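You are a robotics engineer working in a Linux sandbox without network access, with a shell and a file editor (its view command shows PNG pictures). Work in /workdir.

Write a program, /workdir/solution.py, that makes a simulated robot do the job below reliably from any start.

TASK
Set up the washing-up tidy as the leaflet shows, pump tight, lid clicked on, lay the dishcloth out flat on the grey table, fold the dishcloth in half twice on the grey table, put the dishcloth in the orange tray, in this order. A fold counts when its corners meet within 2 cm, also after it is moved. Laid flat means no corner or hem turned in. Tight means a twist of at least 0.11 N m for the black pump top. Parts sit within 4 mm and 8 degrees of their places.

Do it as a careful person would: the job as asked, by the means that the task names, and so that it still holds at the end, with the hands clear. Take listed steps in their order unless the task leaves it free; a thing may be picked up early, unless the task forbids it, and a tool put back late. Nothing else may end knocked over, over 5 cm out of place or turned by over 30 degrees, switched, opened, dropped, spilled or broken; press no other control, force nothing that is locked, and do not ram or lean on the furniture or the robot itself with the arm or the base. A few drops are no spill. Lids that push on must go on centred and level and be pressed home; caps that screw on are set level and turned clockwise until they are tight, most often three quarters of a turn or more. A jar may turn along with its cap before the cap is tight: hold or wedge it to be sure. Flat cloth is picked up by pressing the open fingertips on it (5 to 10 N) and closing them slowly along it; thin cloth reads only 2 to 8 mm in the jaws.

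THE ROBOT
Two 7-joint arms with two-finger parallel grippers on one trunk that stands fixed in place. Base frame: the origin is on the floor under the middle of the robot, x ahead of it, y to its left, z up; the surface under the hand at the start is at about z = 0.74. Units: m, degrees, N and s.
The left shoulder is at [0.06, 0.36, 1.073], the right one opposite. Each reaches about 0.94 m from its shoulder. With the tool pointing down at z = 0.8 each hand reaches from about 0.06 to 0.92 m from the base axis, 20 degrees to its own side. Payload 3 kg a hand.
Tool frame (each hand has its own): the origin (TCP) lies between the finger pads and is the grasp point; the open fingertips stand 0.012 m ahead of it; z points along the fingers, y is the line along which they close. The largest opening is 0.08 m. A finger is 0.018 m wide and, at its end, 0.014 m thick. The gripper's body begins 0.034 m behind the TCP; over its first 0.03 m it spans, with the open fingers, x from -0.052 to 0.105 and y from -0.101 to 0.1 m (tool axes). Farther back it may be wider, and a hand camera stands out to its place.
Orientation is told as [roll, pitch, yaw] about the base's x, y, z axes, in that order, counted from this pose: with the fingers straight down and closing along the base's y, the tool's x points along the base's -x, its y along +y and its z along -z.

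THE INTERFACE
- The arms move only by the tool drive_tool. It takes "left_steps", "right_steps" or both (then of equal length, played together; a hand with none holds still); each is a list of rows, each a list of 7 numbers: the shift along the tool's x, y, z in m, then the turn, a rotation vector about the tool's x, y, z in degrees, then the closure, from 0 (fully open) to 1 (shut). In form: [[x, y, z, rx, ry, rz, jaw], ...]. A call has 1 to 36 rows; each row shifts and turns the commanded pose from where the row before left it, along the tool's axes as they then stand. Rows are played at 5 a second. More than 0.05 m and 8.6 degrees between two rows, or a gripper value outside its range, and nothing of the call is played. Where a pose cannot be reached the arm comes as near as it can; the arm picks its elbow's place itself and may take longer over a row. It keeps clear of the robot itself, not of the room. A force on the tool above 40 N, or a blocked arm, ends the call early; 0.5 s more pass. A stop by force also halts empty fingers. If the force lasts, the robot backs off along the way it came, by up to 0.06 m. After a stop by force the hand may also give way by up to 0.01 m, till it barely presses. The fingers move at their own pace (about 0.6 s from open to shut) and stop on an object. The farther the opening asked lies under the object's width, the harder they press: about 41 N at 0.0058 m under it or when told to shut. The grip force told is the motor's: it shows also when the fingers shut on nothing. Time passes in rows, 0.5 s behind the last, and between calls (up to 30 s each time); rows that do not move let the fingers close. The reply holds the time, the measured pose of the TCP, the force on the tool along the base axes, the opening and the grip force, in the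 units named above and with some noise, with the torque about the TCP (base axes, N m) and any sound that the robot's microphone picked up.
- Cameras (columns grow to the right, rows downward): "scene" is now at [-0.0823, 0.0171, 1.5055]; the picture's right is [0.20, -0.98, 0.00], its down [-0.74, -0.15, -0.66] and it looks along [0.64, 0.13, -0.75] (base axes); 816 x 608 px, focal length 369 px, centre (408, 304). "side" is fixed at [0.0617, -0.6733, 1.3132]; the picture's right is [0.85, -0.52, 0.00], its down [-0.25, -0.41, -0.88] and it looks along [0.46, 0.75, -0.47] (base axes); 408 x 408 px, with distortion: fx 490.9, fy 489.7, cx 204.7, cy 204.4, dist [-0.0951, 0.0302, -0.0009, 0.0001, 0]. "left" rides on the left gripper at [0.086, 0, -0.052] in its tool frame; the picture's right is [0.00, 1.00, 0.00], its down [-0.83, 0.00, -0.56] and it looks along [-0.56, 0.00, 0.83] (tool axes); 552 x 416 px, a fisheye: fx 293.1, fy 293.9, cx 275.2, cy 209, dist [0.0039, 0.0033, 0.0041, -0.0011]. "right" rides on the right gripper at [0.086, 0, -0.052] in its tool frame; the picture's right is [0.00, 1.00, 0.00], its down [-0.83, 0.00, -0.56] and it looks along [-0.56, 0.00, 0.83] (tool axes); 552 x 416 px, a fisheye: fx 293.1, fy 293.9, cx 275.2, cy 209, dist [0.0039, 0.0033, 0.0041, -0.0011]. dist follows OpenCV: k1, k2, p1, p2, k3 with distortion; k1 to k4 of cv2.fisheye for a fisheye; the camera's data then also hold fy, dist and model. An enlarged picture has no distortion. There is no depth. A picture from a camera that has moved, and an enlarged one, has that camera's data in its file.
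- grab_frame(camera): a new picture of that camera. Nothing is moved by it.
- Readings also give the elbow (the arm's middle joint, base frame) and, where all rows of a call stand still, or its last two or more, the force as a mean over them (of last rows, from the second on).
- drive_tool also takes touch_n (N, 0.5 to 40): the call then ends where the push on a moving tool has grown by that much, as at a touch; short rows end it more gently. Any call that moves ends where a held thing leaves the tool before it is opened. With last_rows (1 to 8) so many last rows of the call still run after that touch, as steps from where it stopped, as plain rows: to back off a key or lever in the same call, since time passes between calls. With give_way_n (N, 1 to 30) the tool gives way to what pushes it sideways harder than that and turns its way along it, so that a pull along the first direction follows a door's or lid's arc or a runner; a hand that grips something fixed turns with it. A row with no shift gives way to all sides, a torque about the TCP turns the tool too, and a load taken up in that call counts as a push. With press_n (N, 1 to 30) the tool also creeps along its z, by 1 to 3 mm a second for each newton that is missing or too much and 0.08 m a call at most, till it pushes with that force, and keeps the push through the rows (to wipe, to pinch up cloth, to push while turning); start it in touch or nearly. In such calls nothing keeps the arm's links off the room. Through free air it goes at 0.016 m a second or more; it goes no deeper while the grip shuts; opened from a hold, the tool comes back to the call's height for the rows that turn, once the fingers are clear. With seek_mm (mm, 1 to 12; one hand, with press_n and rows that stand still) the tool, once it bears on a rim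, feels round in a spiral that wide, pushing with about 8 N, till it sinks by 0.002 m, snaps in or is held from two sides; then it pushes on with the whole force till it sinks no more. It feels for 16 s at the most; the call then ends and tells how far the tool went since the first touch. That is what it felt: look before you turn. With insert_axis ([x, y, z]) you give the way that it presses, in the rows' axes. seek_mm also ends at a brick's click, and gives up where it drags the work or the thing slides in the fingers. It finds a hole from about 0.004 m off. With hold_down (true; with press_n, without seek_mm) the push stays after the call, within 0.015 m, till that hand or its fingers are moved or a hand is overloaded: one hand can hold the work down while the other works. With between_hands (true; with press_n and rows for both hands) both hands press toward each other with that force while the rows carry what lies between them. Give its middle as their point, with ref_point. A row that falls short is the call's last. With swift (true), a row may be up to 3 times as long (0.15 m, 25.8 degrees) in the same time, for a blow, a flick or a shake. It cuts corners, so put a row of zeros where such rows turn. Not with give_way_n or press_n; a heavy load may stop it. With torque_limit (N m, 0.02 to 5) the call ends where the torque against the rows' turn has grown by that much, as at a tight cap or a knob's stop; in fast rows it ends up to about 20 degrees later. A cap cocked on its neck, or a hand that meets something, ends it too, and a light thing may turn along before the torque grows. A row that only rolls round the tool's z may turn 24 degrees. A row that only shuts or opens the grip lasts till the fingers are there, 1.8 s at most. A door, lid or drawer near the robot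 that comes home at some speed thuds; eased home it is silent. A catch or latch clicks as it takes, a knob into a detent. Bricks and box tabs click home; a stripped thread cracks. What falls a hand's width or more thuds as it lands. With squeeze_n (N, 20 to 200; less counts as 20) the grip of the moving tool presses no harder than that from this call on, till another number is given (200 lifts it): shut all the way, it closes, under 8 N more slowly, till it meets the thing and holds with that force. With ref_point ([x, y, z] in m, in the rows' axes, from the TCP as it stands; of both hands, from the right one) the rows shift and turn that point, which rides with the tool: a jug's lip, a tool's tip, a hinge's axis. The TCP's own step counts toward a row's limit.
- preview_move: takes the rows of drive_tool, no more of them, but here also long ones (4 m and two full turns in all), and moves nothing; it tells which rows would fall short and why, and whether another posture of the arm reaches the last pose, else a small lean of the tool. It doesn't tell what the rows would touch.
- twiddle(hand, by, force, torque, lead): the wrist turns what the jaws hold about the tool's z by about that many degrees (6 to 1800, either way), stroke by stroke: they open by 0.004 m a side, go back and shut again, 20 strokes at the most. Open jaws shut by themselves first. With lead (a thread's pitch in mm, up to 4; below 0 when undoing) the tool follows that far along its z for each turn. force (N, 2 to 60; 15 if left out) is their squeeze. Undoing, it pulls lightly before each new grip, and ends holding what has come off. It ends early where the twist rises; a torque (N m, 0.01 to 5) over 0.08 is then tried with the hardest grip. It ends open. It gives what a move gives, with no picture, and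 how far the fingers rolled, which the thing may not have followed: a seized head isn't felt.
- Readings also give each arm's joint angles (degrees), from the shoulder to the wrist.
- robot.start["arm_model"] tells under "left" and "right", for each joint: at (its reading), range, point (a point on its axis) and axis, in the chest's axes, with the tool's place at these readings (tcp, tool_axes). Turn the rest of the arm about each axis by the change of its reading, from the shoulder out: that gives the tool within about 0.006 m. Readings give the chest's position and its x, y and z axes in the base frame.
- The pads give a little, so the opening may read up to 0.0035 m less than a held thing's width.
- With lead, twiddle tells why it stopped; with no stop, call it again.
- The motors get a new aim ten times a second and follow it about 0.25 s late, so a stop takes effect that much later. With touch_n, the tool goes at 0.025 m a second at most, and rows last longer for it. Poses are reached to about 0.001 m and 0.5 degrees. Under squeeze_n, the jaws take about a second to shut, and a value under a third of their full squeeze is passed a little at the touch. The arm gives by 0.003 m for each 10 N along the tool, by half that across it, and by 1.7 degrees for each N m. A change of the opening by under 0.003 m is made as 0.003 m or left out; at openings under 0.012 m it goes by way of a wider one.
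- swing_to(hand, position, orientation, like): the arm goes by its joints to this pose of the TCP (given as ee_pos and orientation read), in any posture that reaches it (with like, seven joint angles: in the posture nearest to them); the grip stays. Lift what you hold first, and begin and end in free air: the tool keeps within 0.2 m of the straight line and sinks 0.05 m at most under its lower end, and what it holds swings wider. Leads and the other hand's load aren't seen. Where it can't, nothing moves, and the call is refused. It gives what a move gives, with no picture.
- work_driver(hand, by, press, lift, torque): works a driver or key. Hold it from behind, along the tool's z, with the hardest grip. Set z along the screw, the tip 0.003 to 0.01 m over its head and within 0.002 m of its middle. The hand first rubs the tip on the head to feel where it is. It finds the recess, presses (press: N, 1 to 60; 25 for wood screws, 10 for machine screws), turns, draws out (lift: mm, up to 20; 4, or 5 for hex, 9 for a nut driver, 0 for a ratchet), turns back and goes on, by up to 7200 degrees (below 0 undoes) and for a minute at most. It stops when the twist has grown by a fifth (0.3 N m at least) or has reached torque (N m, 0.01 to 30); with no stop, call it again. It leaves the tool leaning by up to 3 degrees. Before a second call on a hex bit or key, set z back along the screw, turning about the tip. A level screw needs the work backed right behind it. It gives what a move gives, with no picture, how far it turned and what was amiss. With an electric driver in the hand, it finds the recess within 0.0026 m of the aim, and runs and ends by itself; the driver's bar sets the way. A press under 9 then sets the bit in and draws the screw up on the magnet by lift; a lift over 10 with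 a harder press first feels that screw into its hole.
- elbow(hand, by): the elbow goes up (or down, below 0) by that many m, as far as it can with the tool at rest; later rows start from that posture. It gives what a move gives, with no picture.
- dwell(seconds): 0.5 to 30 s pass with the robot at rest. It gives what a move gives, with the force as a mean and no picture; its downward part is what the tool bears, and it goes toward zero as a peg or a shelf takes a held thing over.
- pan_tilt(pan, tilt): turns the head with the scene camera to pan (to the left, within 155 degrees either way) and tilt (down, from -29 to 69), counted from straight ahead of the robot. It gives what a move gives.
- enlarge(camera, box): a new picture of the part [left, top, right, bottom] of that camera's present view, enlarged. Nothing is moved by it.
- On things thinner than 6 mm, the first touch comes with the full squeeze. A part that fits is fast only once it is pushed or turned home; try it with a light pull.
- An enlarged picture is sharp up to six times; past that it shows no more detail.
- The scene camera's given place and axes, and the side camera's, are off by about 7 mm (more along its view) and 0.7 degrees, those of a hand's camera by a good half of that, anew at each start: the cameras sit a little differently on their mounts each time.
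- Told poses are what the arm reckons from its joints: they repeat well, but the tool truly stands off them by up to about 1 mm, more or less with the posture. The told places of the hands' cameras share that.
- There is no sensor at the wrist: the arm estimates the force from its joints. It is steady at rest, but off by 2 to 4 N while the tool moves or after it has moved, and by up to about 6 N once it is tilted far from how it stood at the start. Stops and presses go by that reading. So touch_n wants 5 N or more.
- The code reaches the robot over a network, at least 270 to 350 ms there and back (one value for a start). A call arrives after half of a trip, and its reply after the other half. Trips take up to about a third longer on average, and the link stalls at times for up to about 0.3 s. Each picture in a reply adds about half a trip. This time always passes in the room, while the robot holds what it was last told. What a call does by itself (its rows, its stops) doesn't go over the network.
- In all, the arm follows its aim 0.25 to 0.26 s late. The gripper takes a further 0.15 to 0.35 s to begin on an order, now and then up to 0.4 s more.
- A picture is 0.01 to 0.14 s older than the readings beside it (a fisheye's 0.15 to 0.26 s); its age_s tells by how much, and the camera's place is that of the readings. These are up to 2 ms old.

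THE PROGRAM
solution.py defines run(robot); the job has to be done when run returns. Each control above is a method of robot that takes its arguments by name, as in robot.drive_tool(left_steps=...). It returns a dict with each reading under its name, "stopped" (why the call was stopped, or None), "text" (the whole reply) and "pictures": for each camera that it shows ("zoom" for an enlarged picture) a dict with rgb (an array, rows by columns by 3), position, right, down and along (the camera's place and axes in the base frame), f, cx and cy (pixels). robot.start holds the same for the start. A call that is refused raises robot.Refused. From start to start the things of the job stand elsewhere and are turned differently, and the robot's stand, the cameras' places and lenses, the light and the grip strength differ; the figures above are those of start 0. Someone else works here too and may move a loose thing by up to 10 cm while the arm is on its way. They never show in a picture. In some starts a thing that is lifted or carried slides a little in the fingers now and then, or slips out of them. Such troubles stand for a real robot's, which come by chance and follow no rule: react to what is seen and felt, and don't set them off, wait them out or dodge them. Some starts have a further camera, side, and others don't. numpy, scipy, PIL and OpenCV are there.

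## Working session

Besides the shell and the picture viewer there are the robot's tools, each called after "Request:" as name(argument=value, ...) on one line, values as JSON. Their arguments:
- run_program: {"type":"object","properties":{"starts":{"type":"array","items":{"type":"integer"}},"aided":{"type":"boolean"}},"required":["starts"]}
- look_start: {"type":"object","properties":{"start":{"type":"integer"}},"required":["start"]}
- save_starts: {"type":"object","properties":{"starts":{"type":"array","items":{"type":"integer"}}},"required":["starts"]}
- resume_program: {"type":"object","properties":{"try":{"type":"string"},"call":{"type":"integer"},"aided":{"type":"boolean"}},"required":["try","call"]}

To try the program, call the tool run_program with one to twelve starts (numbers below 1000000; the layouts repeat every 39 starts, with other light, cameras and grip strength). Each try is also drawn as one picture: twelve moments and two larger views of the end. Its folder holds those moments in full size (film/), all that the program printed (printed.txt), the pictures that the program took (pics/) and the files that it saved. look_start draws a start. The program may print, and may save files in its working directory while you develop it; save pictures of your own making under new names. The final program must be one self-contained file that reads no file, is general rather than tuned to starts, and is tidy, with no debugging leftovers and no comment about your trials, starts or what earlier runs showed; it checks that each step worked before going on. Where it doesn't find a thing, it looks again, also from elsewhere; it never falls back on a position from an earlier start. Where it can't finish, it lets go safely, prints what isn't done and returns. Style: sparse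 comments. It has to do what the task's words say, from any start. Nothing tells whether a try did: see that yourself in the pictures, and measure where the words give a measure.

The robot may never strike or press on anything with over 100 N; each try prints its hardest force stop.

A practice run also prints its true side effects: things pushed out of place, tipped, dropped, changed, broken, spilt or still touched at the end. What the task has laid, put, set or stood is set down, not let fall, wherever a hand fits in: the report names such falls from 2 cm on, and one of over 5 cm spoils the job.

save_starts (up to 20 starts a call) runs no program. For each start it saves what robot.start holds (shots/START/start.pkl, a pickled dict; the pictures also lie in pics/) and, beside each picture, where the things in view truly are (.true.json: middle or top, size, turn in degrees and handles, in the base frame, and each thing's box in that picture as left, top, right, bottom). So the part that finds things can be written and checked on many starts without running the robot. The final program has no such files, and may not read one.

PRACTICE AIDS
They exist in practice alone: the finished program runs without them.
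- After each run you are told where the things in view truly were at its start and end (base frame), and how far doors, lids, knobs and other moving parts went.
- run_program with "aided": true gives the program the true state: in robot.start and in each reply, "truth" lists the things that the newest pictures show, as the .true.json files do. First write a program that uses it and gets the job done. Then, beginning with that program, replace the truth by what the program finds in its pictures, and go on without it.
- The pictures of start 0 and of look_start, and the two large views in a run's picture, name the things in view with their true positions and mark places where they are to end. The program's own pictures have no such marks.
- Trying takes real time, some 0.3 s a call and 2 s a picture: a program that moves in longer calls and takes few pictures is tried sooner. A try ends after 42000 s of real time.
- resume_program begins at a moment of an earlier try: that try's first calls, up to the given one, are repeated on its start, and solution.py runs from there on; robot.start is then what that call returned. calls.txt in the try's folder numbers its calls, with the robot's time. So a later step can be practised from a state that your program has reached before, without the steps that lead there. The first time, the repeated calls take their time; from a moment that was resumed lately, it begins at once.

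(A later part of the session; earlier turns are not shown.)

```bash
cd /workdir; cat src/d_parts.py
```

```text
# ---------------------------------------------------------------- seeing the parts

def hoop(radius, z, x=0.0, count=24):
    return radius * heading(np.arange(count) * 360 / count) + (x, 0, z)


def frame(length, width, z, count=40):
    square = hoop(1, 0, count=count)
    return square / np.abs(square).max(-1, keepdims=True) * (length / 2, width / 2, 0) + z * UP


def edge(bright, dark, weight=1.0):
    return [('contrast', bright, weight / 2), ('contrast', dark, -weight / 2)]


def rim(radius, z):
    return edge(hoop(radius, z, count=36), np.vstack([hoop(radius - 0.003, z), hoop(radius + 0.003, z)]), 1.5)


SIDES = (90, -90)


def flank(radius, low, high, angles=(145, 180, 215)):
    """Points on the upper side of a lying cylinder."""
    return np.array([radius * heading(a) + z * UP for a in angles for z in np.linspace(low, high, 7)])


def tin_section(grown):
    return np.vstack([flank(0.022 + grown, 0.005, 0.07, SIDES), lattice([0], np.linspace(-0.017, 0.017, 4), [-grown, 0.075 + grown])])


# How each thing looks: (map, points in the thing's frame, weight).
LOOKS = {
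    'base': [('wood', frame(0.206, 0.07, 0.022), 0.5), ('wood', frame(0.236, 0.1, 0.01), -0.3),
             *edge(*(np.vstack([hoop(r + side, 0.022, x) for x, r in WELLS.values()]) for side in (0.0013, -0.0013)))],
    'bottle': [('red', hoop(0.019, 0.076), 0.5), ('dark', hoop(0.006, 0.0993), 0.3), *edge(hoop(0.0117, 0.0993), hoop(0.009, 0.0993))],
    'dish': [('cream', hoop(0.0265, 0.028), 0.3), ('wood', hoop(0.032, 0.028), -0.1), *rim(0.0265, 0.028)],
    'tin': [('cream', hoop(0.012, 0.075), -0.3), ('dark', hoop(0.012, 0.075), 0.2), *rim(0.0205, 0.075)],
    'lid': [('wood', hoop(0.02, 0.017), 0.7), ('wood', hoop(0.028, 0.012), -0.5), ('dark', hoop(0.008, 0.017), -0.5),
            *edge(hoop(0.0212, 0.017), hoop(0.0238, 0.017))],
    'brush': [('wood', np.vstack([hoop(0.019, 0.03), hoop(0.012, 0.058)]), 0.5), ('wood', hoop(0.031, 0.02), -0.3), ('red', hoop(0.012, 0.058), -0.5),
              *edge(hoop(0.0148, 0.058), hoop(0.0172, 0.058), 0.4)],
    'block': [('wood', frame(0.043, 0.043, 0.056), 0.7), ('wood', frame(0.064, 0.064, 0.04), -0.4), ('dark', hoop(0.0015, 0.056), 0.3),
              *edge(frame(0.0454, 0.0454, 0.056), frame(0.0506, 0.0506, 0.056))],
    'pump head': [('black', np.vstack([hoop(0.012, 0.054, count=8), hoop(0.012, 0.063, count=8), hoop(0.005, 0.086, count=6)]), 0.6),
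                  ('black', lattice([0.016, 0.023, 0.03], [0], [0.086]), 0.15)],
    'tray': [('wood', frame(0.18, 0.23, 0.022), 1), ('wood', frame(0.21, 0.26, 0.012), -0.5), *edge(frame(0.187, 0.237, 0.022, 80), frame(0.193, 0.243, 0.022, 80), 0.5)],
    'lying bottle': [('red', np.vstack([flank(0.025, 0.004, 0.076), flank(0.012, 0.09, 0.096)[::3]]), 0.6), ('red', flank(0.032, 0.004, 0.074, SIDES), -0.2),
                     ('red', flank(0.02, 0.09, 0.1, SIDES), -0.15)],
    'lying brush': [('wood', np.vstack([flank(0.022, 0.003, 0.03, (130, 180, 230)), flank(0.014, 0.042, 0.06)]), 0.6), ('red', flank(0.02, 0.003, 0.06), -0.4),
                    ('wood', np.vstack([flank(0.023, 0.04, 0.06, SIDES), flank(0.03, 0.003, 0.03, SIDES)]), -0.4)],
    'lying tin': [('wood', flank(0.022, 0.005, 0.07), -0.5), ('dark', flank(0.022, 0.005, 0.07), -0.3), *edge(tin_section(-0.003), tin_section(0.003), 0.8),
                  ('sharp', tin_section(0), 0.4), ('sharp', tin_section(0.007), -0.3)]}
LOOKS['pump'] = LOOKS['pump head'] + [('contrast', lattice([0], [0], np.linspace(0.003, 0.035, 8)), 0.25)]
LOOKS.update({name + ' well': edge(hoop(r + 0.0013, 0.022, count=48), hoop(r - 0.0013, 0.022, count=48)) for name, (_, r) in WELLS.items()})
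# Cylinders whose outlines show: (foot, axis, radius, length, weight), with a negative weight for a bright one.
SHAPES = {'pump head': [((0, 0, 0.0503), UP, 0.0166, 0.0157, 0.5), ((0, 0, 0.081), UP, 0.0094, 0.0085, 0.35), ((0.008, 0, 0.0862), heading(0), 0.004, 0.0255, 0.45)]}
SHAPES['pump'] = SHAPES['pump head'] + [((0, 0, 0), UP, 0.003, 0.045, -0.4)]
# Turned parts as (height, radius), and the maps that tell their skylines: (map, distance outside the skyline, weight).
PROFILES = {'bottle': [(0, 0.025), (0.072, 0.025), (0.082, 0.021), (0.087, 0.0128), (0.0993, 0.0128)], 'tin': [(0, 0.022), (0.075, 0.022)],
            'brush': [(0, 0.0235), (0.022, 0.0213), (0.0225, 0.0227), (0.032, 0.0227), (0.038, 0.011), (0.05, 0.016), (0.058, 0.016), (0.064, 0.009)]}
SKYLINES = {'brush': [('wood', -0.001, 0.5), ('wood', 0.002, -0.5), ('sharp', 0, 0.2)], 'lying bottle': [('red', -0.002, 0.5), ('red', 0.002, -0.5), ('sharp', 0, 0.2)],
            'lying tin': [('contrast', -0.0015, 0.4), ('contrast', 0.002, -0.4), ('sharp', 0, 0.5), ('sharp', 0.004, -0.3)]}
SKYLINES['lying brush'] = SKYLINES['brush']
YAW_STEPS = {'base': np.arange(0, 360, 4.0), 'block': np.arange(0, 90, 10.0), 'tray': np.arange(0, 180, 5.0)}
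LEAST_FIT = {'base': 0.6, 'bottle': 0.9, 'dish': 0.6, 'tin': 0.6, 'lid': 0.6, 'block': 0.6, 'brush': 0.78, 'pump': 0.95, 'tray': 0.7,
             'pump head': 0.66, 'lying bottle': 0.76, 'lying brush': 0.84, 'lying tin': 0.55}


def outline(eye, foot, axis, radius, low, high):
    """Points round a cylinder as it shows from `eye`, for many poses at once."""
    height = ((eye - foot) * axis).sum(-1, keepdims=True)
    near = eye - foot - height * axis
    graze = np.arccos(np.minimum(radius / norm(near), 1))[:, None]
    arc, line = np.linspace(-0.8, 0.8, int(2 + 500 * radius)), np.linspace(low, high, int(3 + 200 * (high - low)))[1:-1]
    ends = [np.where(facing, np.pi + (np.pi - graze) * arc, graze * arc) for facing in (height < low, height > high)]
    angles = np.hstack(ends + [side * graze * np.ones_like(line) for side in (1, -1)])[..., None]
    along = vec(np.full_like(arc, low), np.full_like(arc, high), line, line)[:, None]
    near, axis = unit(near)[:, None], axis[:, None]
    return foot[:, None] + along * axis + radius * (np.cos(angles) * near + np.sin(angles) * np.cross(axis, near))


def skyline(profile, eye, grown):
    """Where sight lines from `eye` graze a turned part that has grown by so much; all in the part's frame."""
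    z, radius = np.transpose(profile) + [[0], [grown]]
    z[[0, -1]] += -grown, grown
    z = np.sort(z)
    points = np.vstack([hoop(np.interp(height, z, radius), height, count=60) for height in np.union1d(z, np.linspace(z[0], z[-1], 20))])
    rays = points[:, None] + np.linspace(-0.05, 0.05, 40)[:, None] * unit(points - eye)[:, None]
    return points[(norm(rays[..., :2]) > np.interp(rays[..., 2], z, radius, 0, 0) - 0.0002).all(1)]


def shades(rgb):
    return np.log(cv2.GaussianBlur(rgb, (0, 0), 0.7) + 4)


class Sight(View):
    """A picture turned into maps of what its pixels look like; `grey` is the table's shade."""

    def __init__(self, picture, holder, mount, grey):
        super().__init__(picture, holder, mount)
        shade = shades(self.rgb) - grey
        red, _, blue = np.moveaxis(cv2.GaussianBlur(shade - shade[..., 1:2], (0, 0), 1), -1, 0)
        light, pixels = shade.mean(-1), self.focal[0] / (self.pos[2] - TABLE - 0.02)
        ramp = lambda value, low, high: np.clip((value - low) / (high - low), 0, 1).astype(np.float32)
        smooth = cv2.GaussianBlur(light, (0, 0), 0.0006 * pixels)
        around = np.minimum(cv2.morphologyEx(smooth, cv2.MORPH_CLOSE, np.ones((int(0.075 * pixels),) * 2, np.uint8)), 0)
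        self.maps = {'light': light.astype(np.float32), 'wood': ramp(red - blue, 0.15, 0.3), 'red': ramp(red, 0.24, 0.32), 'dark': ramp(-light, 0.4, 0.8),
                     'cream': ramp(red - blue, 0.02, 0.1), 'black': ramp(around - light, 0.3, 0.7) * ramp(np.hypot(red, blue), 0.25, 0.12),
                     'sharp': np.tanh(np.hypot(*np.gradient(smooth)) * 0.001 * pixels / 0.06).astype(np.float32),
                     'contrast': np.tanh((smooth - cv2.GaussianBlur(light, (0, 0), 0.003 * pixels)) / 0.1).astype(np.float32)}

    def match(self, name, pos, axes):
        """How well the thing would fit at each of these poses."""
        eye = (self.pos - pos[0]) @ axes[0]
        looks = LOOKS[name] + [(kind, skyline(PROFILES[name.split()[-1]], eye, grown), weight) for kind, grown, weight in SKYLINES.get(name, ())]
        looks = [(kind, points @ np.swapaxes(axes, -1, -2) + pos[:, None], weight) for kind, points, weight in looks]
        for foot, axis, radius, length, weight in SHAPES.get(name, ()):
            looks += edge(*(outline(self.pos, pos + axes @ foot, axes @ axis, radius + d, -d, length + d) for d in (0.0012, -0.0012)), weight)
        return sum(weight * self.sample(points, self.maps[kind]).mean(-1) for kind, points, weight in looks)


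def scan(name, sights, centre, half, turns, taken=(), lift=0.0, slack=0.006):
    """Free poses on a grid that fit better than those round them, the best first; each picture may be off by `slack`."""
    step = 0.002
    grid, planes, totals = ground_grid(centre, half, step), {}, []
    barred = -9.0 * (clearance(taken, balls(grid.reshape(-1, 3) + 0.005 * UP)[:, None]) < 0.008).reshape(grid.shape[:2])
    size = 2 * int(max(norm(points).max() for _, points, _ in LOOKS[name]) / step) + 5
    for axes in turns:
        kernels = {}
        for kind, points, weight in LOOKS[name]:
            for x, y, z in points @ axes.T:
                kernel = kernels.setdefault((kind, round((z + lift) / 0.004) * 0.004), np.zeros((size, size), np.float32))
                kernel[size // 2 - round(x / step), size // 2 - round(y / step)] += weight / len(points)
        total = barred
        for n, sight in enumerate(sights):
            fit = 0
            for (kind, z), kernel in kernels.items():
                if (n, kind, z) not in planes:
                    planes[n, kind, z] = sight.sample(ground_grid(centre + z * UP, half + size // 2 * step, step), sight.maps[kind])
                fit = fit + cv2.matchTemplate(planes[n, kind, z], kernel, cv2.TM_CCORR)
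            total = total + cv2.dilate(fit, disc(round(slack / step))) + 0.05 * fit
        totals.append(total.astype(np.float32))
    best, turn = np.max(totals, 0), np.argmax(totals, 0)
    peaks = sorted(zip(*np.nonzero(best == ndimage.maximum_filter(best, 21))), key=lambda peak: -best[peak])
    return [Pose(grid[peak] + lift * UP, turns[turn[peak]]) for peak in peaks[:6]]


def settle(name, sights, pose, reach, turn=0.0):
    """The pose nearby that fits best, and how well it fits."""
    random, pivot = np.random.default_rng(0), COLLAR * UP * (name == 'pump') + 0.04 * UP * (name != 'pump' and lies(pose))
    name = guise(name, pose)
    spread, count = vec(reach, reach, turn), 500 if turn else 250
    tries = spread * random.uniform(-1, 1, (6 * count, 3))
    for _ in range(9):
        axes = spin(tries[:, 2:] * UP) @ pose.axes
        pos = on(pose, pivot) + tries * (1, 1, 0) - axes @ pivot
        fit = np.mean([sight.match(name, pos, axes) for sight in sights], 0)
        best, spread = tries[np.argsort(-fit)[:10]], spread * 0.6
        tries = np.vstack([best, np.repeat(best, count // 10, 0) + spread * random.normal(0, 0.25, (count, 3))])
    return Pose(pos[fit.argmax()], axes[fit.argmax()]), fit.max()


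def lies(pose):
    return pose.axes[2, 2] < 0.7


def guise(name, pose):
    """The entry of LOOKS that suits the pose."""
    if name == 'pump':
        return name if lies(pose) else 'pump head'
    return 'lying ' + name if lies(pose) else name


def middle_of(name, pose):
    return on(pose, ROUND[name][-1][-1] / 2 * UP)


def toppled(name, middle, yaw):
    """A round part on its side, with its top toward `yaw`."""
    return Pose(at_height(middle, TABLE + ROUND[name][0][0]) - ROUND[name][-1][-1] / 2 * heading(yaw), spin(yaw * UP) @ spin([0, 90, 0]))


def lying(collar, yaw, side, tipped):
    """A pump with its head toward `yaw` and its spout to one side; it rests on its collar or has tipped onto its head."""
    tilt, roll, height = (107.3, 78, 0.0188) if tipped else (90, 66, 0.017)
    axes = spin(yaw * UP) @ spin([0, tilt, 0]) @ spin(side * roll * UP)
    return Pose(at_height(collar, TABLE + height) - COLLAR * axes[:, 2], axes)


def light_steps(sight, start, across, along):
    """Places on a line over the table top, and how the light rises there on most lines beside it."""
    places = start + np.arange(0, 0.3, 0.0005)[:, None] * across
    light = np.median(sight.sample(places[:, None] + np.linspace(0, 1, 60)[:, None] * along, sight.maps['light']), 1)
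    return places, ndimage.gaussian_filter1d(light, 2, order=1)


class Eyes:
    """Finds things with the left hand's camera."""

    def __init__(self, body, room):
        self.body, self.room, self.hand = body, room, body.left
        self.mount, self.grey = np.zeros(6), None

    def look(self, wide=False):
        reply = self.body.call('grab_frame', camera='left') if wide else self.body.call('enlarge', camera='left', box=[110, 0, 440, 295])
        picture = reply['pictures']['left' if wide else 'zoom']
        if self.grey is None:
            view = View(picture)
            self.grey = np.median(view.sample(ground_grid(vec(0.58, 0.22, TABLE), 0.12, 0.005), shades(view.rgb)), (0, 1))
        return Sight(picture, self.hand.axes, self.mount, self.grey)

    def visit(self, target, distance, leans=(0, 10, 20), yaws=np.arange(-180, 180, 15.0)):
        solids = self.room.solids()
        self.hand.other.park(solids)
        self.hand.swing(self.hand.stations(viewpoints(target, distance, leans, yaws), solids, self.hand.gap, 0.0), solids)
        return self.look()

    def explore(self):
        """Finds the table and all that is on it, and how the camera sits on its mount."""
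        room = self.room
        first = self.visit(vec(0.48, 0.3, TABLE), 0.5, yaws=(0, -15, 15))
        self.find_edges(first)
        self.survey(calibrate=True)
        first.correct(self.mount)
        self.find_edges(first)
        self.find_tray()
        self.find_cloth(vec(room.front + 0.26, room.wall - 0.5, TABLE))

    def find_edges(self, sight):
        places, rise = light_steps(sight, vec(0.2, 0.05, TABLE), heading(0), vec(0, 0.45, 0))
        steps = np.flatnonzero((rise > 0.035) & (rise == ndimage.maximum_filter1d(rise, 21)))
        if not len(steps):
            raise Trouble('the front edge of the table is not in view')
        self.room.front = places[steps[-1], 0]
        places, rise = light_steps(sight, vec(self.room.front + 0.02, 0.45, TABLE), heading(90), vec(0.25, 0, 0))
        self.room.wall = places[rise.argmin(), 1] + 0.01
        log('edges %.4f %.4f' % (self.room.front, self.room.wall))  #DEV

    def find_tray(self):
        room = self.room
        places = [vec(room.front + x, room.wall - y, TABLE) for x, y in ((0.24, 0.72), (0.42, 0.76), (0.2, 0.6))]
        places.insert(0, room.things['tray'].pos if 'tray' in room.things else places[0])
        for centre, yaw in zip(places, (-45, 0, -30, -60)):
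            sight = self.visit(centre, 0.5, (0, 10, 20, 30, 40, 50), yaw + np.array([0, 15, -15, 30, -30]))
            pose, fit = settle('tray', [sight], scan('tray', [sight], centre, 0.2, spin(YAW_STEPS['tray'][:, None] * UP), slack=0.002)[0], 0.006, 4)
            told('tray', pose, fit)  #DEV
            if fit > LEAST_FIT['tray']:
                room.things['tray'] = pose
                return pose
        raise Trouble('the tray is not in view')

    def find_cloth(self, centre):
        room = self.room
        places = [centre] + [vec(room.front + x, room.wall - y, TABLE) for y in (0.55, 0.75, 0.3) for x in (0.3, 0.05)]
        for _ in range(8):
            centre = places.pop(0) if places else centre
            try:
                outline = Outline(self.visit(centre, 0.47, (0, 10, 20, 30)), centre)
            except Trouble:
                continue
            room.cloth = outline.spheres()
            told_cloth(outline)  #DEV
            if outline.whole:
                return outline
            places.insert(0, outline.centre)
        raise Trouble('cannot find the dishcloth')

    def survey(self, calibrate=False):
        """Finds the base and the parts that are not yet in it, from three sides."""
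        room = self.room
        lost = [name for name in ('base', 'bottle', 'dish', 'tin', 'lid', 'block', 'brush', 'pump') if name not in room.fitted]
        for inset, yaws in ((0.25, (0, 80, -150)), (0.4, (-45, 45, -110)), (0.18, (-20, 110, -90))):
            centre, sights = vec(room.front + 0.23, room.wall - inset, TABLE), []
            for distance, leans, yaw in zip((0.5, 0.46, 0.46), ((0, 10, 20), (15, 5, 25), (10, 0, 20)), yaws):
                try:
                    sights.append(self.visit(centre, distance, leans, yaw + np.array([0, 15, -15, 30, -30])))
                except Trouble:
                    continue
            if len(sights) < 1 + calibrate:
                continue
            if calibrate:
                self.find_parts(sights, lost, centre)
                self.calibrate(sights)
            lost, calibrate = self.find_parts(sights, lost, centre), False
            if not lost:
                return self.find_mouth(sights)
        raise Trouble('cannot find the ' + ', '.join(lost))

    def find_mouth(self, sights):
        """Tells the dark mouth of a lying tin from its bottom."""
        tin = self.room.things['tin']
        if lies(tin):
            middle, yaws = middle_of('tin', tin), bearing(tin.axes[:, 2]) + np.array([0, 180])
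            facing = lambda sight, yaw: unit(sight.pos - middle - 0.0375 * heading(yaw)) @ heading(yaw)
            with suppress(Trouble):
                sights = sights + [self.visit(middle, 0.3, (45, 35, 25, 15), lattice(yaws, (0, 20, -20, 40, -40)).sum(1))]
            sight, yaw = max(((sight, yaw) for sight in sights for yaw in yaws), key=lambda view: facing(*view))
            light = sight.sample(on(toppled('tin', middle, yaw), hoop(0.006, 0.075))[None], sight.maps['light']).mean()
            log('   mouth light %.2f at %.0f facing %.2f' % (light, yaw, facing(sight, yaw)))  #DEV
            self.room.things['tin'] = toppled('tin', middle, yaw + 180 * (light > -0.8))

    def find_parts(self, sights, names, centre):
        """Searches round `centre`; gives the names of the things that do not show."""
        room, lost = self.room, []
        taken = [half_space(vec(room.front, 0, 0), AHEAD), half_space(vec(0, room.wall, 0), -LEFT)]
        taken += [solid for name, pose in room.things.items() if name not in names + room.fitted for solid in solids_of(name, pose)]
        for name in names:
            found = [settle(name, sights, guess, 0.008 + 0.004 * lies(guess), {'base': 4, 'block': 10, 'pump': 20}.get(name, 15 * lies(guess)))
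                     for guess in self.guesses(name, sights, centre, taken)]
            hidden = [bool(room.fitted) if name == 'base' else name != 'pump' and pose.pos[2] > TABLE + 0.003 and not lies(pose) for pose, _ in found]
            fits = [fit / LEAST_FIT[guise(name, pose)] / (0.65 if partly else 1) for (pose, fit), partly in zip(found, hidden)]
            if name in room.lifted or name == 'base': log('   guesses', [(guise(name, p), round(f, 2)) for p, f in found][:9])  #DEV
            pose, fit = found[np.argmax(fits)][0], max(fits)
            told(name, pose, fit)  #DEV
            if fit > 1 or name not in room.things:
                room.place(name, pose)
            if fit > 0.8:
                taken += solids_of(name, pose)
            if fit <= 1:
                lost.append(name)
        return lost

    def guesses(self, name, sights, centre, taken):
        """Rough poses of a thing: where it stands or lies free, and in or on its seat."""
        room = self.room
        taken = taken + ([] if name == 'base' else [half_space((room.leaflet_foot() + 0.02) * AHEAD, -AHEAD)])
        if name == 'pump':
            turns = [lying(centre, yaw, side, False).axes for yaw in range(0, 360, 15) for side in (1, -1)]
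            rough = scan(name, sights, centre, 0.31, turns, taken, 0.017, 0.004)[0]
            poses = [lying(on(rough, COLLAR * UP), bearing(rough.axes[:, 2]), side, tipped) for side in (1, -1) for tipped in (False, True)]
            poses += [upright(room.things['block'].pos + 0.006 * UP, yaw) for yaw in range(0, 360, 40)]
        elif name == 'base' and room.fitted:
            known = room.things[name]
            poses = [known] + scan(name, sights, known.pos, 0.12, spin(np.arange(-40, 41, 4)[:, None] * UP) @ known.axes, taken)[:1]
        else:
            poses = scan(name, sights, centre, 0.29, spin(YAW_STEPS.get(name, np.zeros(1))[:, None] * UP), taken)[:1]
        if name == room.offered:
            poses += [upright(room.seat(name) + high * UP, yaw) for high in (0, PARTS[name].rim) for yaw in range(0, 360, 40 if name == 'pump' else 360)]
        if name in room.lifted and 'lying ' + name in LOOKS:
            turns = [toppled(name, centre, yaw).axes for yaw in range(0, 180 if name == 'tin' else 360, 15)]
            rough = scan('lying ' + name, sights, centre, 0.31, turns, taken, ROUND[name][0][0], 0.004)
            ways = [(pose, 0) for pose in rough] if name == 'tin' else [(rough[0], 0), (rough[0], 180)]
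            poses += [toppled(name, middle_of(name, pose), bearing(pose.axes[:, 2]) + turn) for pose, turn in ways]
        return poses

    def calibrate(self, sights):
        """The mount for which all pictures agree on where the rims are."""
        things = self.room.things
        rims = {**{name + ' well': (upright(on(things['base'], (x, 0, 0))), 0.022) for name, (x, _) in WELLS.items()},
                **{name: (things[name], ROUND[name][-1][-1]) for name in ('bottle', 'dish', 'tin', 'lid')}}
        heights = np.array([TABLE + top for _, top in rims.values()])
        found = [[settle(name, [sight], pose, 0.012) for name, (pose, _) in rims.items()] for sight in sights]
        pixels = [sight.project(np.array([at_height(pose.pos, z) for (pose, _), z in zip(row, heights)])) for sight, row in zip(sights, found)]
        trust = np.array([[fit > LEAST_FIT.get(name, 0.4) for name, (_, fit) in zip(rims, row)] for row in found])[..., None] + 1e-6

        def misfit(mount):
            for sight in sights:
                sight.correct(mount)
            places = np.array([sight.on_plane(p, heights)[:, :2] for sight, p in zip(sights, pixels)])
            spacing = (norm(places[:, 0] - places[:, 2]) - WELLS['tin'][0] + WELLS['bottle'][0]) * trust[:, 0, 0] * trust[:, 2, 0]
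            return vec((trust * (places - (trust * places).sum(0) / trust.sum(0))).ravel() / 0.0004, spacing / 0.0002, mount / usual)

        usual = np.repeat([0.004, 0.4], 3)
        self.mount = least_squares(misfit, np.zeros(6), x_scale=usual, loss='soft_l1').x
        log('mount', self.mount * np.repeat([1000, 1], 3), 'rms %.2f' % np.sqrt(np.mean(misfit(self.mount) ** 2)), 'trusted', trust.sum().round())  #DEV
        for sight in sights:
            sight.correct(self.mount)

    def confirm(self, name, pose, reach=0.012, turn=0.0, share=1.0, sights=None):
        """The thing's pose, if it is about where it is expected."""
        found, fit = settle(name, sights or [self.look(wide=True)], pose, reach, turn)
        told(name, found, fit, pose)  #DEV
        if fit < share * LEAST_FIT[guise(name, pose)] or norm(found.pos - pose.pos) > 2 * reach:
            raise Trouble(f'the {name} is not where it was')
        return found
```

```bash
cd /workdir; cat src/f_tidy.py
```

```text
# ---------------------------------------------------------------- setting up the tidy

YAWS = np.arange(-180, 180, 10.0)
RISE = 0.12
# The widths by which a lying part can be held, and where along it.
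WAISTS = {'bottle': {0.05: (0.012, 0.04, 0.066), 0.026: (0.092,)}, 'pump': {0.034: (COLLAR,)}, 'brush': {0.032: (0.05,), 0.047: (0.022,)},
          'tin': {0.044: (0.01, 0.038, 0.065)}}
PROBES = np.array(sorted((0.0013 * (i * heading(0) + j * heading(60)) for i, j in lattice(range(-4, 5), range(-4, 5))), key=lambda p: norm(p * (1, 1.3, 0))))[1:31]


def holder_of(name):
    return STACKED[name][0] if name in STACKED else 'base'


def tool_on(pose, grip):
    return Pose(on(pose, grip.pos), pose.axes @ grip.axes)


def grip_yaws(name, pose):
    if lies(pose):
        level = bearing(np.cross(UP, pose.axes[:, 2]) @ pose.axes) + 90
        return level, level + 180
    return YAWS[np.abs(wrap(YAWS, 180)) <= 40] if name == 'pump' else YAWS


class Tidy:
    """The left hand sets up the tidy. A grip is the tool's pose in the frame of the part."""

    def __init__(self, body, room, eyes):
        self.body, self.room, self.eyes, self.hand = body, room, eyes, body.left
        self.origin, self.failures, self.random = None, 0, np.random.default_rng(0)

    def work(self):
        for name in PARTS:
            self.insist(self.fit, name)
            if name == 'pump':
                self.insist(self.screw_down)
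        self.insist(self.click_lid)

    def insist(self, step, *arguments):
        for self.failures in range(6):
            try:
                return step(*arguments)
            except Trouble as trouble:
                log('TROUBLE', trouble)  #DEV
                self.withdraw()
                if self.failures == 5:
                    raise trouble
                self.eyes.survey()

    def withdraw(self):
        """Sets down what is held where it came from, lets go and lifts the hand."""
        hand = self.hand
        if self.origin:
            hand.set_gap(0)
        if self.origin and hand.gap > 0.003:
            hand.move(at_height(hand.pos, max(hand.pos[2], TABLE + 0.17)))
            hand.swing([self.origin], self.room.solids())
            self.lower(self.origin.pos, 0.01)
        self.let_go()
        hand.move(at_height(hand.pos, max(hand.pos[2], TABLE + 0.2)), step=0.02)

    def reach(self, pos, axes=None):
        if self.hand.move(pos, axes, touch_n=8)['stopped']:
            raise Trouble('something is in the way')

    def lower(self, pos, slowly):
        """Goes down till the held part bears; gives how far above `pos` that is."""
        if not self.hand.move(pos + slowly * UP, touch_n=8)['stopped']:
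            self.hand.move(pos - 0.006 * UP, touch_n=6, step=0.005)
        log('   short by %.4f' % (self.hand.pos[2] - pos[2]))  #DEV
        return self.hand.pos[2] - pos[2]

    def feel_in(self, pos, rim):
        """Tries places round `pos`, lifting in between so as to drag nothing, till the part goes into its seat."""
        hand = self.hand
        level = hand.pos[2]
        for offset in PROBES @ spin(bearing(hand.axes[:, 1]) * UP - 90 * UP).T:
            stops = [at_height(hand.aim.pos, level + 0.0025)] + [at_height(pos + offset, level + z) for z in (0.0025, 0.0025, 0, -0.0025, -0.005, -0.007)]
            self.body.play({hand: [(stop, hand.aim.axes, hand.jaw) for stop in stops]}, touch_n=6)
            if hand.pos[2] < level - min(0.4 * rim, 0.004):
                return self.lower(pos + offset, min(hand.pos[2] - pos[2], 0.004))
        return level - pos[2]

    def let_go(self):
        """Opens a little; at the height of the pump, wide enough to clear its spout."""
        hand = self.hand
        hand.move(hand.pos + 0.0005 * UP)
        hand.set_gap(OPEN if hand.pos[2] > TABLE + 0.1 else min(hand.gap + 0.011, OPEN))
        self.origin, hand.load = None, np.zeros((0, 4))

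    def picks(self, name, grips, width):
        pose = self.room.things[name]
        options = [(*tool_on(pose, grip), self.random.uniform(0, self.failures), grip) for grip in grips]
        return self.hand.stations(options, self.room.solids(name), width + 0.02, RISE, 0.0015, near=solids_of(name, pose))

    def puts(self, name, grip):
        room, holder, seat = self.room, holder_of(name), self.room.seat(name)
        options = [(*tool_on(upright(seat, yaw), grip), 0, grip) for yaw in YAWS]
        gap, rise = (OPEN, 0.09) if name == 'pump' else (PARTS[name].width + 0.008, TABLE + 0.12 - seat[2])
        return self.hand.stations(options, room.solids(name, holder), gap, rise, 0.0015, near=solids_of(holder, room.things[holder]))

    def free_spots(self):
        return lattice(self.room.front + np.arange(0.09, 0.33, 0.035), self.room.wall - np.arange(0.13, 0.5, 0.04), [TABLE])

    def stands(self, name, grip):
        solids, spots = self.room.solids(name), self.free_spots()
        spaces = clearance(solids[1:], balls(spots + 0.02 * UP, ROUND[name][0][0])[:, None])
        options = [(*tool_on(upright(spot, yaw), grip), crowding(space / 4), grip) for spot, space in zip(spots, spaces) if space > 0.015 for yaw in YAWS[::3]]
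        return self.hand.stations(options, solids, PARTS[name].width + 0.012, RISE, keep=150)

    def plan(self, name):
        """How awkward the best grip is that also serves to put the part down, and its stations."""
        pose, part, best = self.room.things[name], PARTS[name], (99, None)
        for rank, lean in enumerate((45, 55, 35, 65, 75) if lies(pose) else (0, 10, 20, 30, 40, 50, 60)):
            for pitch, height in lattice(list({lean, -lean}), part.grips):
                extra = rank + 30 * (height - part.grips[0])
                if extra + 0.5 > best[0]:
                    continue
                if name in ('dish', 'lid', 'pump') and not lies(pose):
                    height += 0.009 * np.sin(np.radians(lean)) + 0.004 * (name == 'pump')
                picks = self.picks(name, [Pose(height * UP, tool_axes(yaw, pitch)) for yaw in grip_yaws(name, pose)], part.width)
                puts = picks and (self.stands if lies(pose) and name != 'pump' else self.puts)(name, picks[0].tag)
                if puts and extra + picks[0].cost + puts[0].cost < best[0]:
                    best = extra + picks[0].cost + puts[0].cost, picks
                    log('PLAN', name, round(best[0], 1), pitch, round(height, 4), 'room %.4f %.4f' % (picks[0].room, puts[0].room))  #DEV
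        return best

    def pick(self, name, stations, width):
        hand, room = self.hand, self.room
        if not stations:
            raise Trouble(f'the {name} cannot be reached')
        hand.set_gap(width + 0.02)
        station = hand.swing(stations, room.solids())
        self.reach(station.pos + 0.07 * UP)
        grip = station.tag
        pos, axes = tool_on(self.eyes.confirm(name, room.things[name], turn=10 * (name == 'pump' or lies(room.things[name]))), grip)
        hand.move(pos + 0.06 * UP, axes)
        self.reach(pos)
        hand.set_gap(0)
        log('   gap', hand.gap)  #DEV
        if abs(hand.gap + 0.0013 - width) > 0.0035:
            raise Trouble(f'the grip on the {name} has missed')
        self.origin = station._replace(pos=pos, axes=axes, above=pos + RISE * UP)
        hand.load = spheres_of(name, Pose(-grip.pos @ grip.axes, grip.axes.T))
        del room.things[name]
        room.lifted.add(name)
        if hand.move(pos + RISE * UP, step=0.02)['stopped'] or hand.gap < width - 0.008:
            raise Trouble(f'the {name} has slipped')
        return grip

    def carry(self, name, stations, level=None):
        width = self.hand.gap
        station = self.hand.swing(stations, self.room.solids(), level)
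        if self.hand.gap < 0.75 * width:
            raise Trouble(f'the {name} has slipped')
        return station

    def set_down(self, name, stations):
        station = self.carry(name, stations)
        log('PLAN set down', station.pos, round(station.cost, 1))  #DEV
        self.lower(station.pos, 0.012)
        self.let_go()
        self.hand.move(at_height(self.hand.pos, station.above[2]))
        self.eyes.survey()

    def fit(self, name):
        hand, room, part = self.hand, self.room, PARTS[name]
        if norm(room.things[name].pos - room.seat(name)) < 0.004:
            return room.fitted.append(name)
        if lies(room.things[name]) and self.plan(name)[0] > 8 + 3 * self.failures:
            self.lay_free(name)
        if lies(room.things[name]) and name != 'pump':
            self.set_down(name, self.stands(name, self.pick(name, self.plan(name)[1], part.width)))
            if lies(room.things[name]):
                raise Trouble(f'the {name} does not stand')
        grip = self.pick(name, self.plan(name)[1], part.width)
        station = self.carry(name, self.puts(name, grip), None if name == 'pump' else 12)
        seat = self.find_seat(name)
        pos, room.offered, self.body.heard = seat + grip.pos, name, ''
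        hand.move(at_height(pos, hand.aim.pos[2]))
        short = self.lower(pos, part.rim + 0.006)
        if 0.55 * part.rim < short < part.rim + 0.008:
            short = self.feel_in(pos, part.rim)
        if not -0.0045 < short < 0.55 * part.rim:
            raise Trouble(f'the {name} does not go into its place')
        if name in ('pump', 'lid'):
            hand.press(*((8, 5) if name == 'pump' else (21, 10)))
        self.let_go()
        room.things[name] = upright(at_height(hand.pos, seat[2]), bearing((hand.axes @ grip.axes.T)[:, 0]))
        hand.move(at_height(hand.pos, station.above[2]))
        self.eyes.confirm(name, room.things[name], 0.004, 15 * (name == 'pump'), 0.6)
        room.fitted.append(name)

    def find_seat(self, name):
        """Looks past the held part; where that hides too much, the holder stays where it was last seen."""
        room, holder, sights = self.room, holder_of(name), [self.eyes.look(wide=True)]
        with suppress(Trouble):
            known = room.things[holder]
            seen = self.eyes.confirm(holder, known, turn=5 * (holder == 'base'), sights=sights)
            if name != 'pump' or norm(seen.pos - known.pos) > 0.005:
                room.place(holder, seen)
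        if holder != 'base':
            return room.seat(name)
        well, fit = settle(name + ' well', sights, upright(at_height(room.seat(name), TABLE)), 0.002)
        told(name + ' well', well, fit, upright(at_height(room.seat(name), TABLE)))  #DEV
        return well.pos + WELL_FLOOR * UP if fit > 0.35 else room.seat(name)

    def lay_free(self, name):
        """A lying part that cannot be taken as needed is taken in any other way and laid down in the open."""
        hand, room, part, pose = self.hand, self.room, PARTS[name], self.room.things[name]
        tops = heading(bearing(UP @ pose.axes) + np.arange(-30, 31, 15))
        holds = {width: [Pose(z * UP + 0.004 * top, tool_axes(bearing(top) + flip, pitch)) for z in heights for top in tops for flip in (0, 180)
                         for pitch in range(-120, 121, 15)] for width, heights in WAISTS[name].items()}
        if name == 'pump':
            sides = [(side, axis) for side in tops for axis in (UP, -UP)]
            holds[0.04] = [Pose(0.07 * UP + 0.0165 * side + shift * np.cross(side, UP), np.c_[np.cross(side, axis), axis, -side])
                           for side, axis in sides for shift in (0, 0.005, -0.005)]
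            holds[0.006] = [Pose(z * UP + 0.003 * side, spin(pitch * np.cross(side, UP)) @ np.c_[axis, np.cross(axis, side), -side])
                            for side, axis in sides for z in (0.03, 0.015) for pitch in (0, 17, -17, 35)]
        choices = [(self.picks(name, [g for g in grips if (pose.axes @ g.axes)[2, 2] < -0.75], width), width) for width, grips in holds.items()]
        stations, width = min(choices, key=lambda c: c[0][0].cost + 2 * (c[1] < 0.01) if c[0] else 99)
        grip = self.pick(name, stations, width)
        solids = room.solids()[1:]
        places = [lying(spot, yaw, np.sign(pose.axes[2, 1]), False) if name == 'pump' else toppled(name, spot, yaw)
                  for spot in self.free_spots() for yaw in YAWS[::3]]
        again = [(*tool_on(place, Pose(part.grips[0] * UP, tool_axes(yaw, pitch))), 0, place) for place in places
                 if clearance(solids, spheres_of(name, place)) > 0.015 for yaw in grip_yaws(name, place) for pitch in (45, -45)]
        again = hand.stations(again, room.solids(), part.width + 0.02, RISE, 0.0015, keep=150)
        options = [(*tool_on(s.tag, grip), s.cost + crowding(clearance(solids, spheres_of(name, s.tag)) / 4), grip) for s in again]
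        log('PLAN relay', width)  #DEV
        self.set_down(name, hand.stations(options, solids, width + 0.015, RISE))

    def plan_strokes(self):
        """Stations at the pump from which the hand can turn it clockwise by a quarter turn."""
        hand, room = self.hand, self.room
        pos = room.things['pump'].pos + 0.065 * UP
        solids, best = room.solids('pump', 'bottle'), (99, None)
        turns = spin(np.r_[0:-91:-10][:, None] * UP)[:, None]
        for rank, pitch in enumerate((0, 15, -15, 30, -30)):
            stations = best[0] > rank + 1 and hand.stations([(pos, tool_axes(yaw, pitch), 0, None) for yaw in YAWS], solids, OPEN, 0.07)
            if not stations:
                continue
            axes = turns @ np.array([s.axes for s in stations])
            q, fine = hand.chain.follow(np.array([s.q for s in stations]), np.broadcast_to(pos, axes.shape[:-1]), axes)
            space = np.minimum(clearance(solids, carried(np.vstack([PALM, finger_spheres(OPEN)]), pos, axes)), clearance(solids, hand.chain.spheres(q)) / 2).min(0)
            cost = (np.array([s.cost for s in stations]) + rank + crowding(space) + 99 * ((space < 0.002) | ~fine.all(0))
                    + np.maximum(15 - hand.chain.leeway(q).min(0), 0) / 5 + np.maximum(45 - q[..., 3].min(0), 0) / 10)
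            if cost.min() < best[0]:
                best = cost.min(), [stations[i] for i in np.argsort(cost) if cost[i] < 99]
                log('PLAN strokes', round(best[0], 1), pitch, round(bearing(-best[1][0].axes[:, 0])))  #DEV
        if not best[1]:
            raise Trouble('there is no room to turn the pump')
        return best[1]

    def stroke(self, station, most, force=0, parts=1):
        """Grips the collar clear of the spout and turns it clockwise by up to `most`; gives the angle and the mean twist."""
        hand, pump = self.hand, self.room.things['pump']
        grip, notch = at_height(pump.pos, station.pos[2]), 2.5
        knuckles = balls(lattice([-0.009, 0, 0.009], [-0.029, 0.029], [-0.012, -0.018, -0.024]), 0.004)
        fingers = np.vstack([finger_spheres(gap) for gap in (0.034, 0.046, 0.058)] + [knuckles, PALM])
        free = clearance(solids_of('pump', pump)[-1:], carried(fingers, grip, spin(np.arange(0, 360, notch)[:, None] * UP) @ station.axes)) > 0.001
        late = lambda turned: next((n for n in range(36) if free[turned - n]), 99)
        most = max(round(most / notch), 1)
        if late(0) > 36:
            raise Trouble('the spout is in the way')
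        turn = notch * max(range(1, min(36 - late(0), most) + 1), key=lambda n: 1.01 * n - late(n) * (n < most))
        way = hand.path(grip + 0.012 * UP, spin(-notch * late(0) * UP) @ station.axes, turn=8.4)
        self.body.play({hand: way + hand.path(grip, start=way[-1])})
        hand.set_gap(0)
        if not 0.03 < hand.gap < 0.0345:
            raise Trouble('the grip on the pump has missed')
        rest, twists = hand.force[2], []
        for _ in range(3 if force > 15 else force > 0):
            if hand.force[2] - rest < force - 2:
                hand.move(hand.aim.pos - GIVE * (force - hand.force[2] + rest) * UP, count=2)
        for _ in range(parts):
            if hand.move(axes=spin(-turn / parts * UP) @ hand.aim.axes, turn=8.4)['stopped']:
                raise Trouble('the pump jams')
            twists.append(hand.torque[2])
        log('   stroke late %.0f turn %.0f force %.0f twist %.2f z %.4f' % (notch * late(0), turn, hand.force[2], np.mean(twists), hand.pos[2]))  #DEV
        self.room.things['pump'] = Pose(pump.pos, spin(-turn * UP) @ pump.axes)
        self.body.play({hand: [(grip, hand.aim.axes, 1), (grip, hand.aim.axes, 0)]})
        return turn, np.mean(twists)

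    def find_pump(self, station, screwed=0.0):
        """Looks at the pump on the bottle; gives how far its spout is anticlockwise of where the leaflet shows it."""
        room, sights = self.room, []
        self.hand.move(station.above)
        for turn in (-80, 0):
            self.hand.move(station.above, spin(turn * UP) @ station.axes, turn=8.4)
            sights.append(self.eyes.look(wide=True))
        known = room.things['pump']
        seen = self.eyes.confirm('pump', Pose(known.pos - screwed * UP, known.axes), 0.005, 60, sights=sights)
        pump = Pose(known.pos if norm(seen.pos[:2] - known.pos[:2]) < 0.004 else seen.pos + screwed * UP, seen.axes)
        room.things['base'] = self.eyes.confirm('base', room.things['base'], turn=8, share=0.5, sights=sights)
        room.things.update(pump=pump, bottle=upright(at_height(pump.pos, TABLE + WELL_FLOOR)))
        return wrap(bearing(pump.axes[:, 0]) - bearing(room.things['base'].axes[:, 0]) + 90)

    def screw_down(self):
        """Pressed into its well, the bottle holds against the twist; unpressed, it turns along till the spout points right."""
        self.hand.set_gap(OPEN)
        station = self.hand.swing(self.plan_strokes(), self.room.solids())
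        self.find_pump(station)
        turned = 0
        while turned < 600:
            turned += self.stroke(station, 90, 10 if turned < 400 else 22)[0]
        for force in (30, 31, 32):
            twist = self.stroke(station, 45, force, 6)[1] - self.stroke(station, 45, 0, 6)[1]
            log('   twist %.2f' % twist)  #DEV
            if twist > 0.12:
                break
        for _ in range(4):
            rest = self.find_pump(station, 0.004)
            log('   spout off %.0f' % rest)  #DEV
            if abs(rest) < 5:
                break
            rest = rest % 360 - 14 * (rest % 360 > 40)
            while rest > 1.5:
                rest -= self.stroke(station, rest)[0]

    def click_lid(self):
        hand, room = self.hand, self.room
        for force in (30, 35):
            if 'snap' in self.body.heard:
                return
            hand.set_gap(0.012)
            options = [(room.things['lid'].pos + 0.029 * UP, tool_axes(yaw, pitch), abs(pitch) / 10, None) for yaw in YAWS for pitch in (0, 15, -15, 30, -30)]
            station = hand.swing(hand.stations(options, room.solids('lid', 'tin'), 0.012, 0.07), room.solids())
            lid = self.eyes.confirm('lid', room.things['lid'], share=0.6)
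            self.lower(lid.pos + 0.029 * UP, 0.01)
            hand.press(force, 12)
            hand.move(station.above)
```

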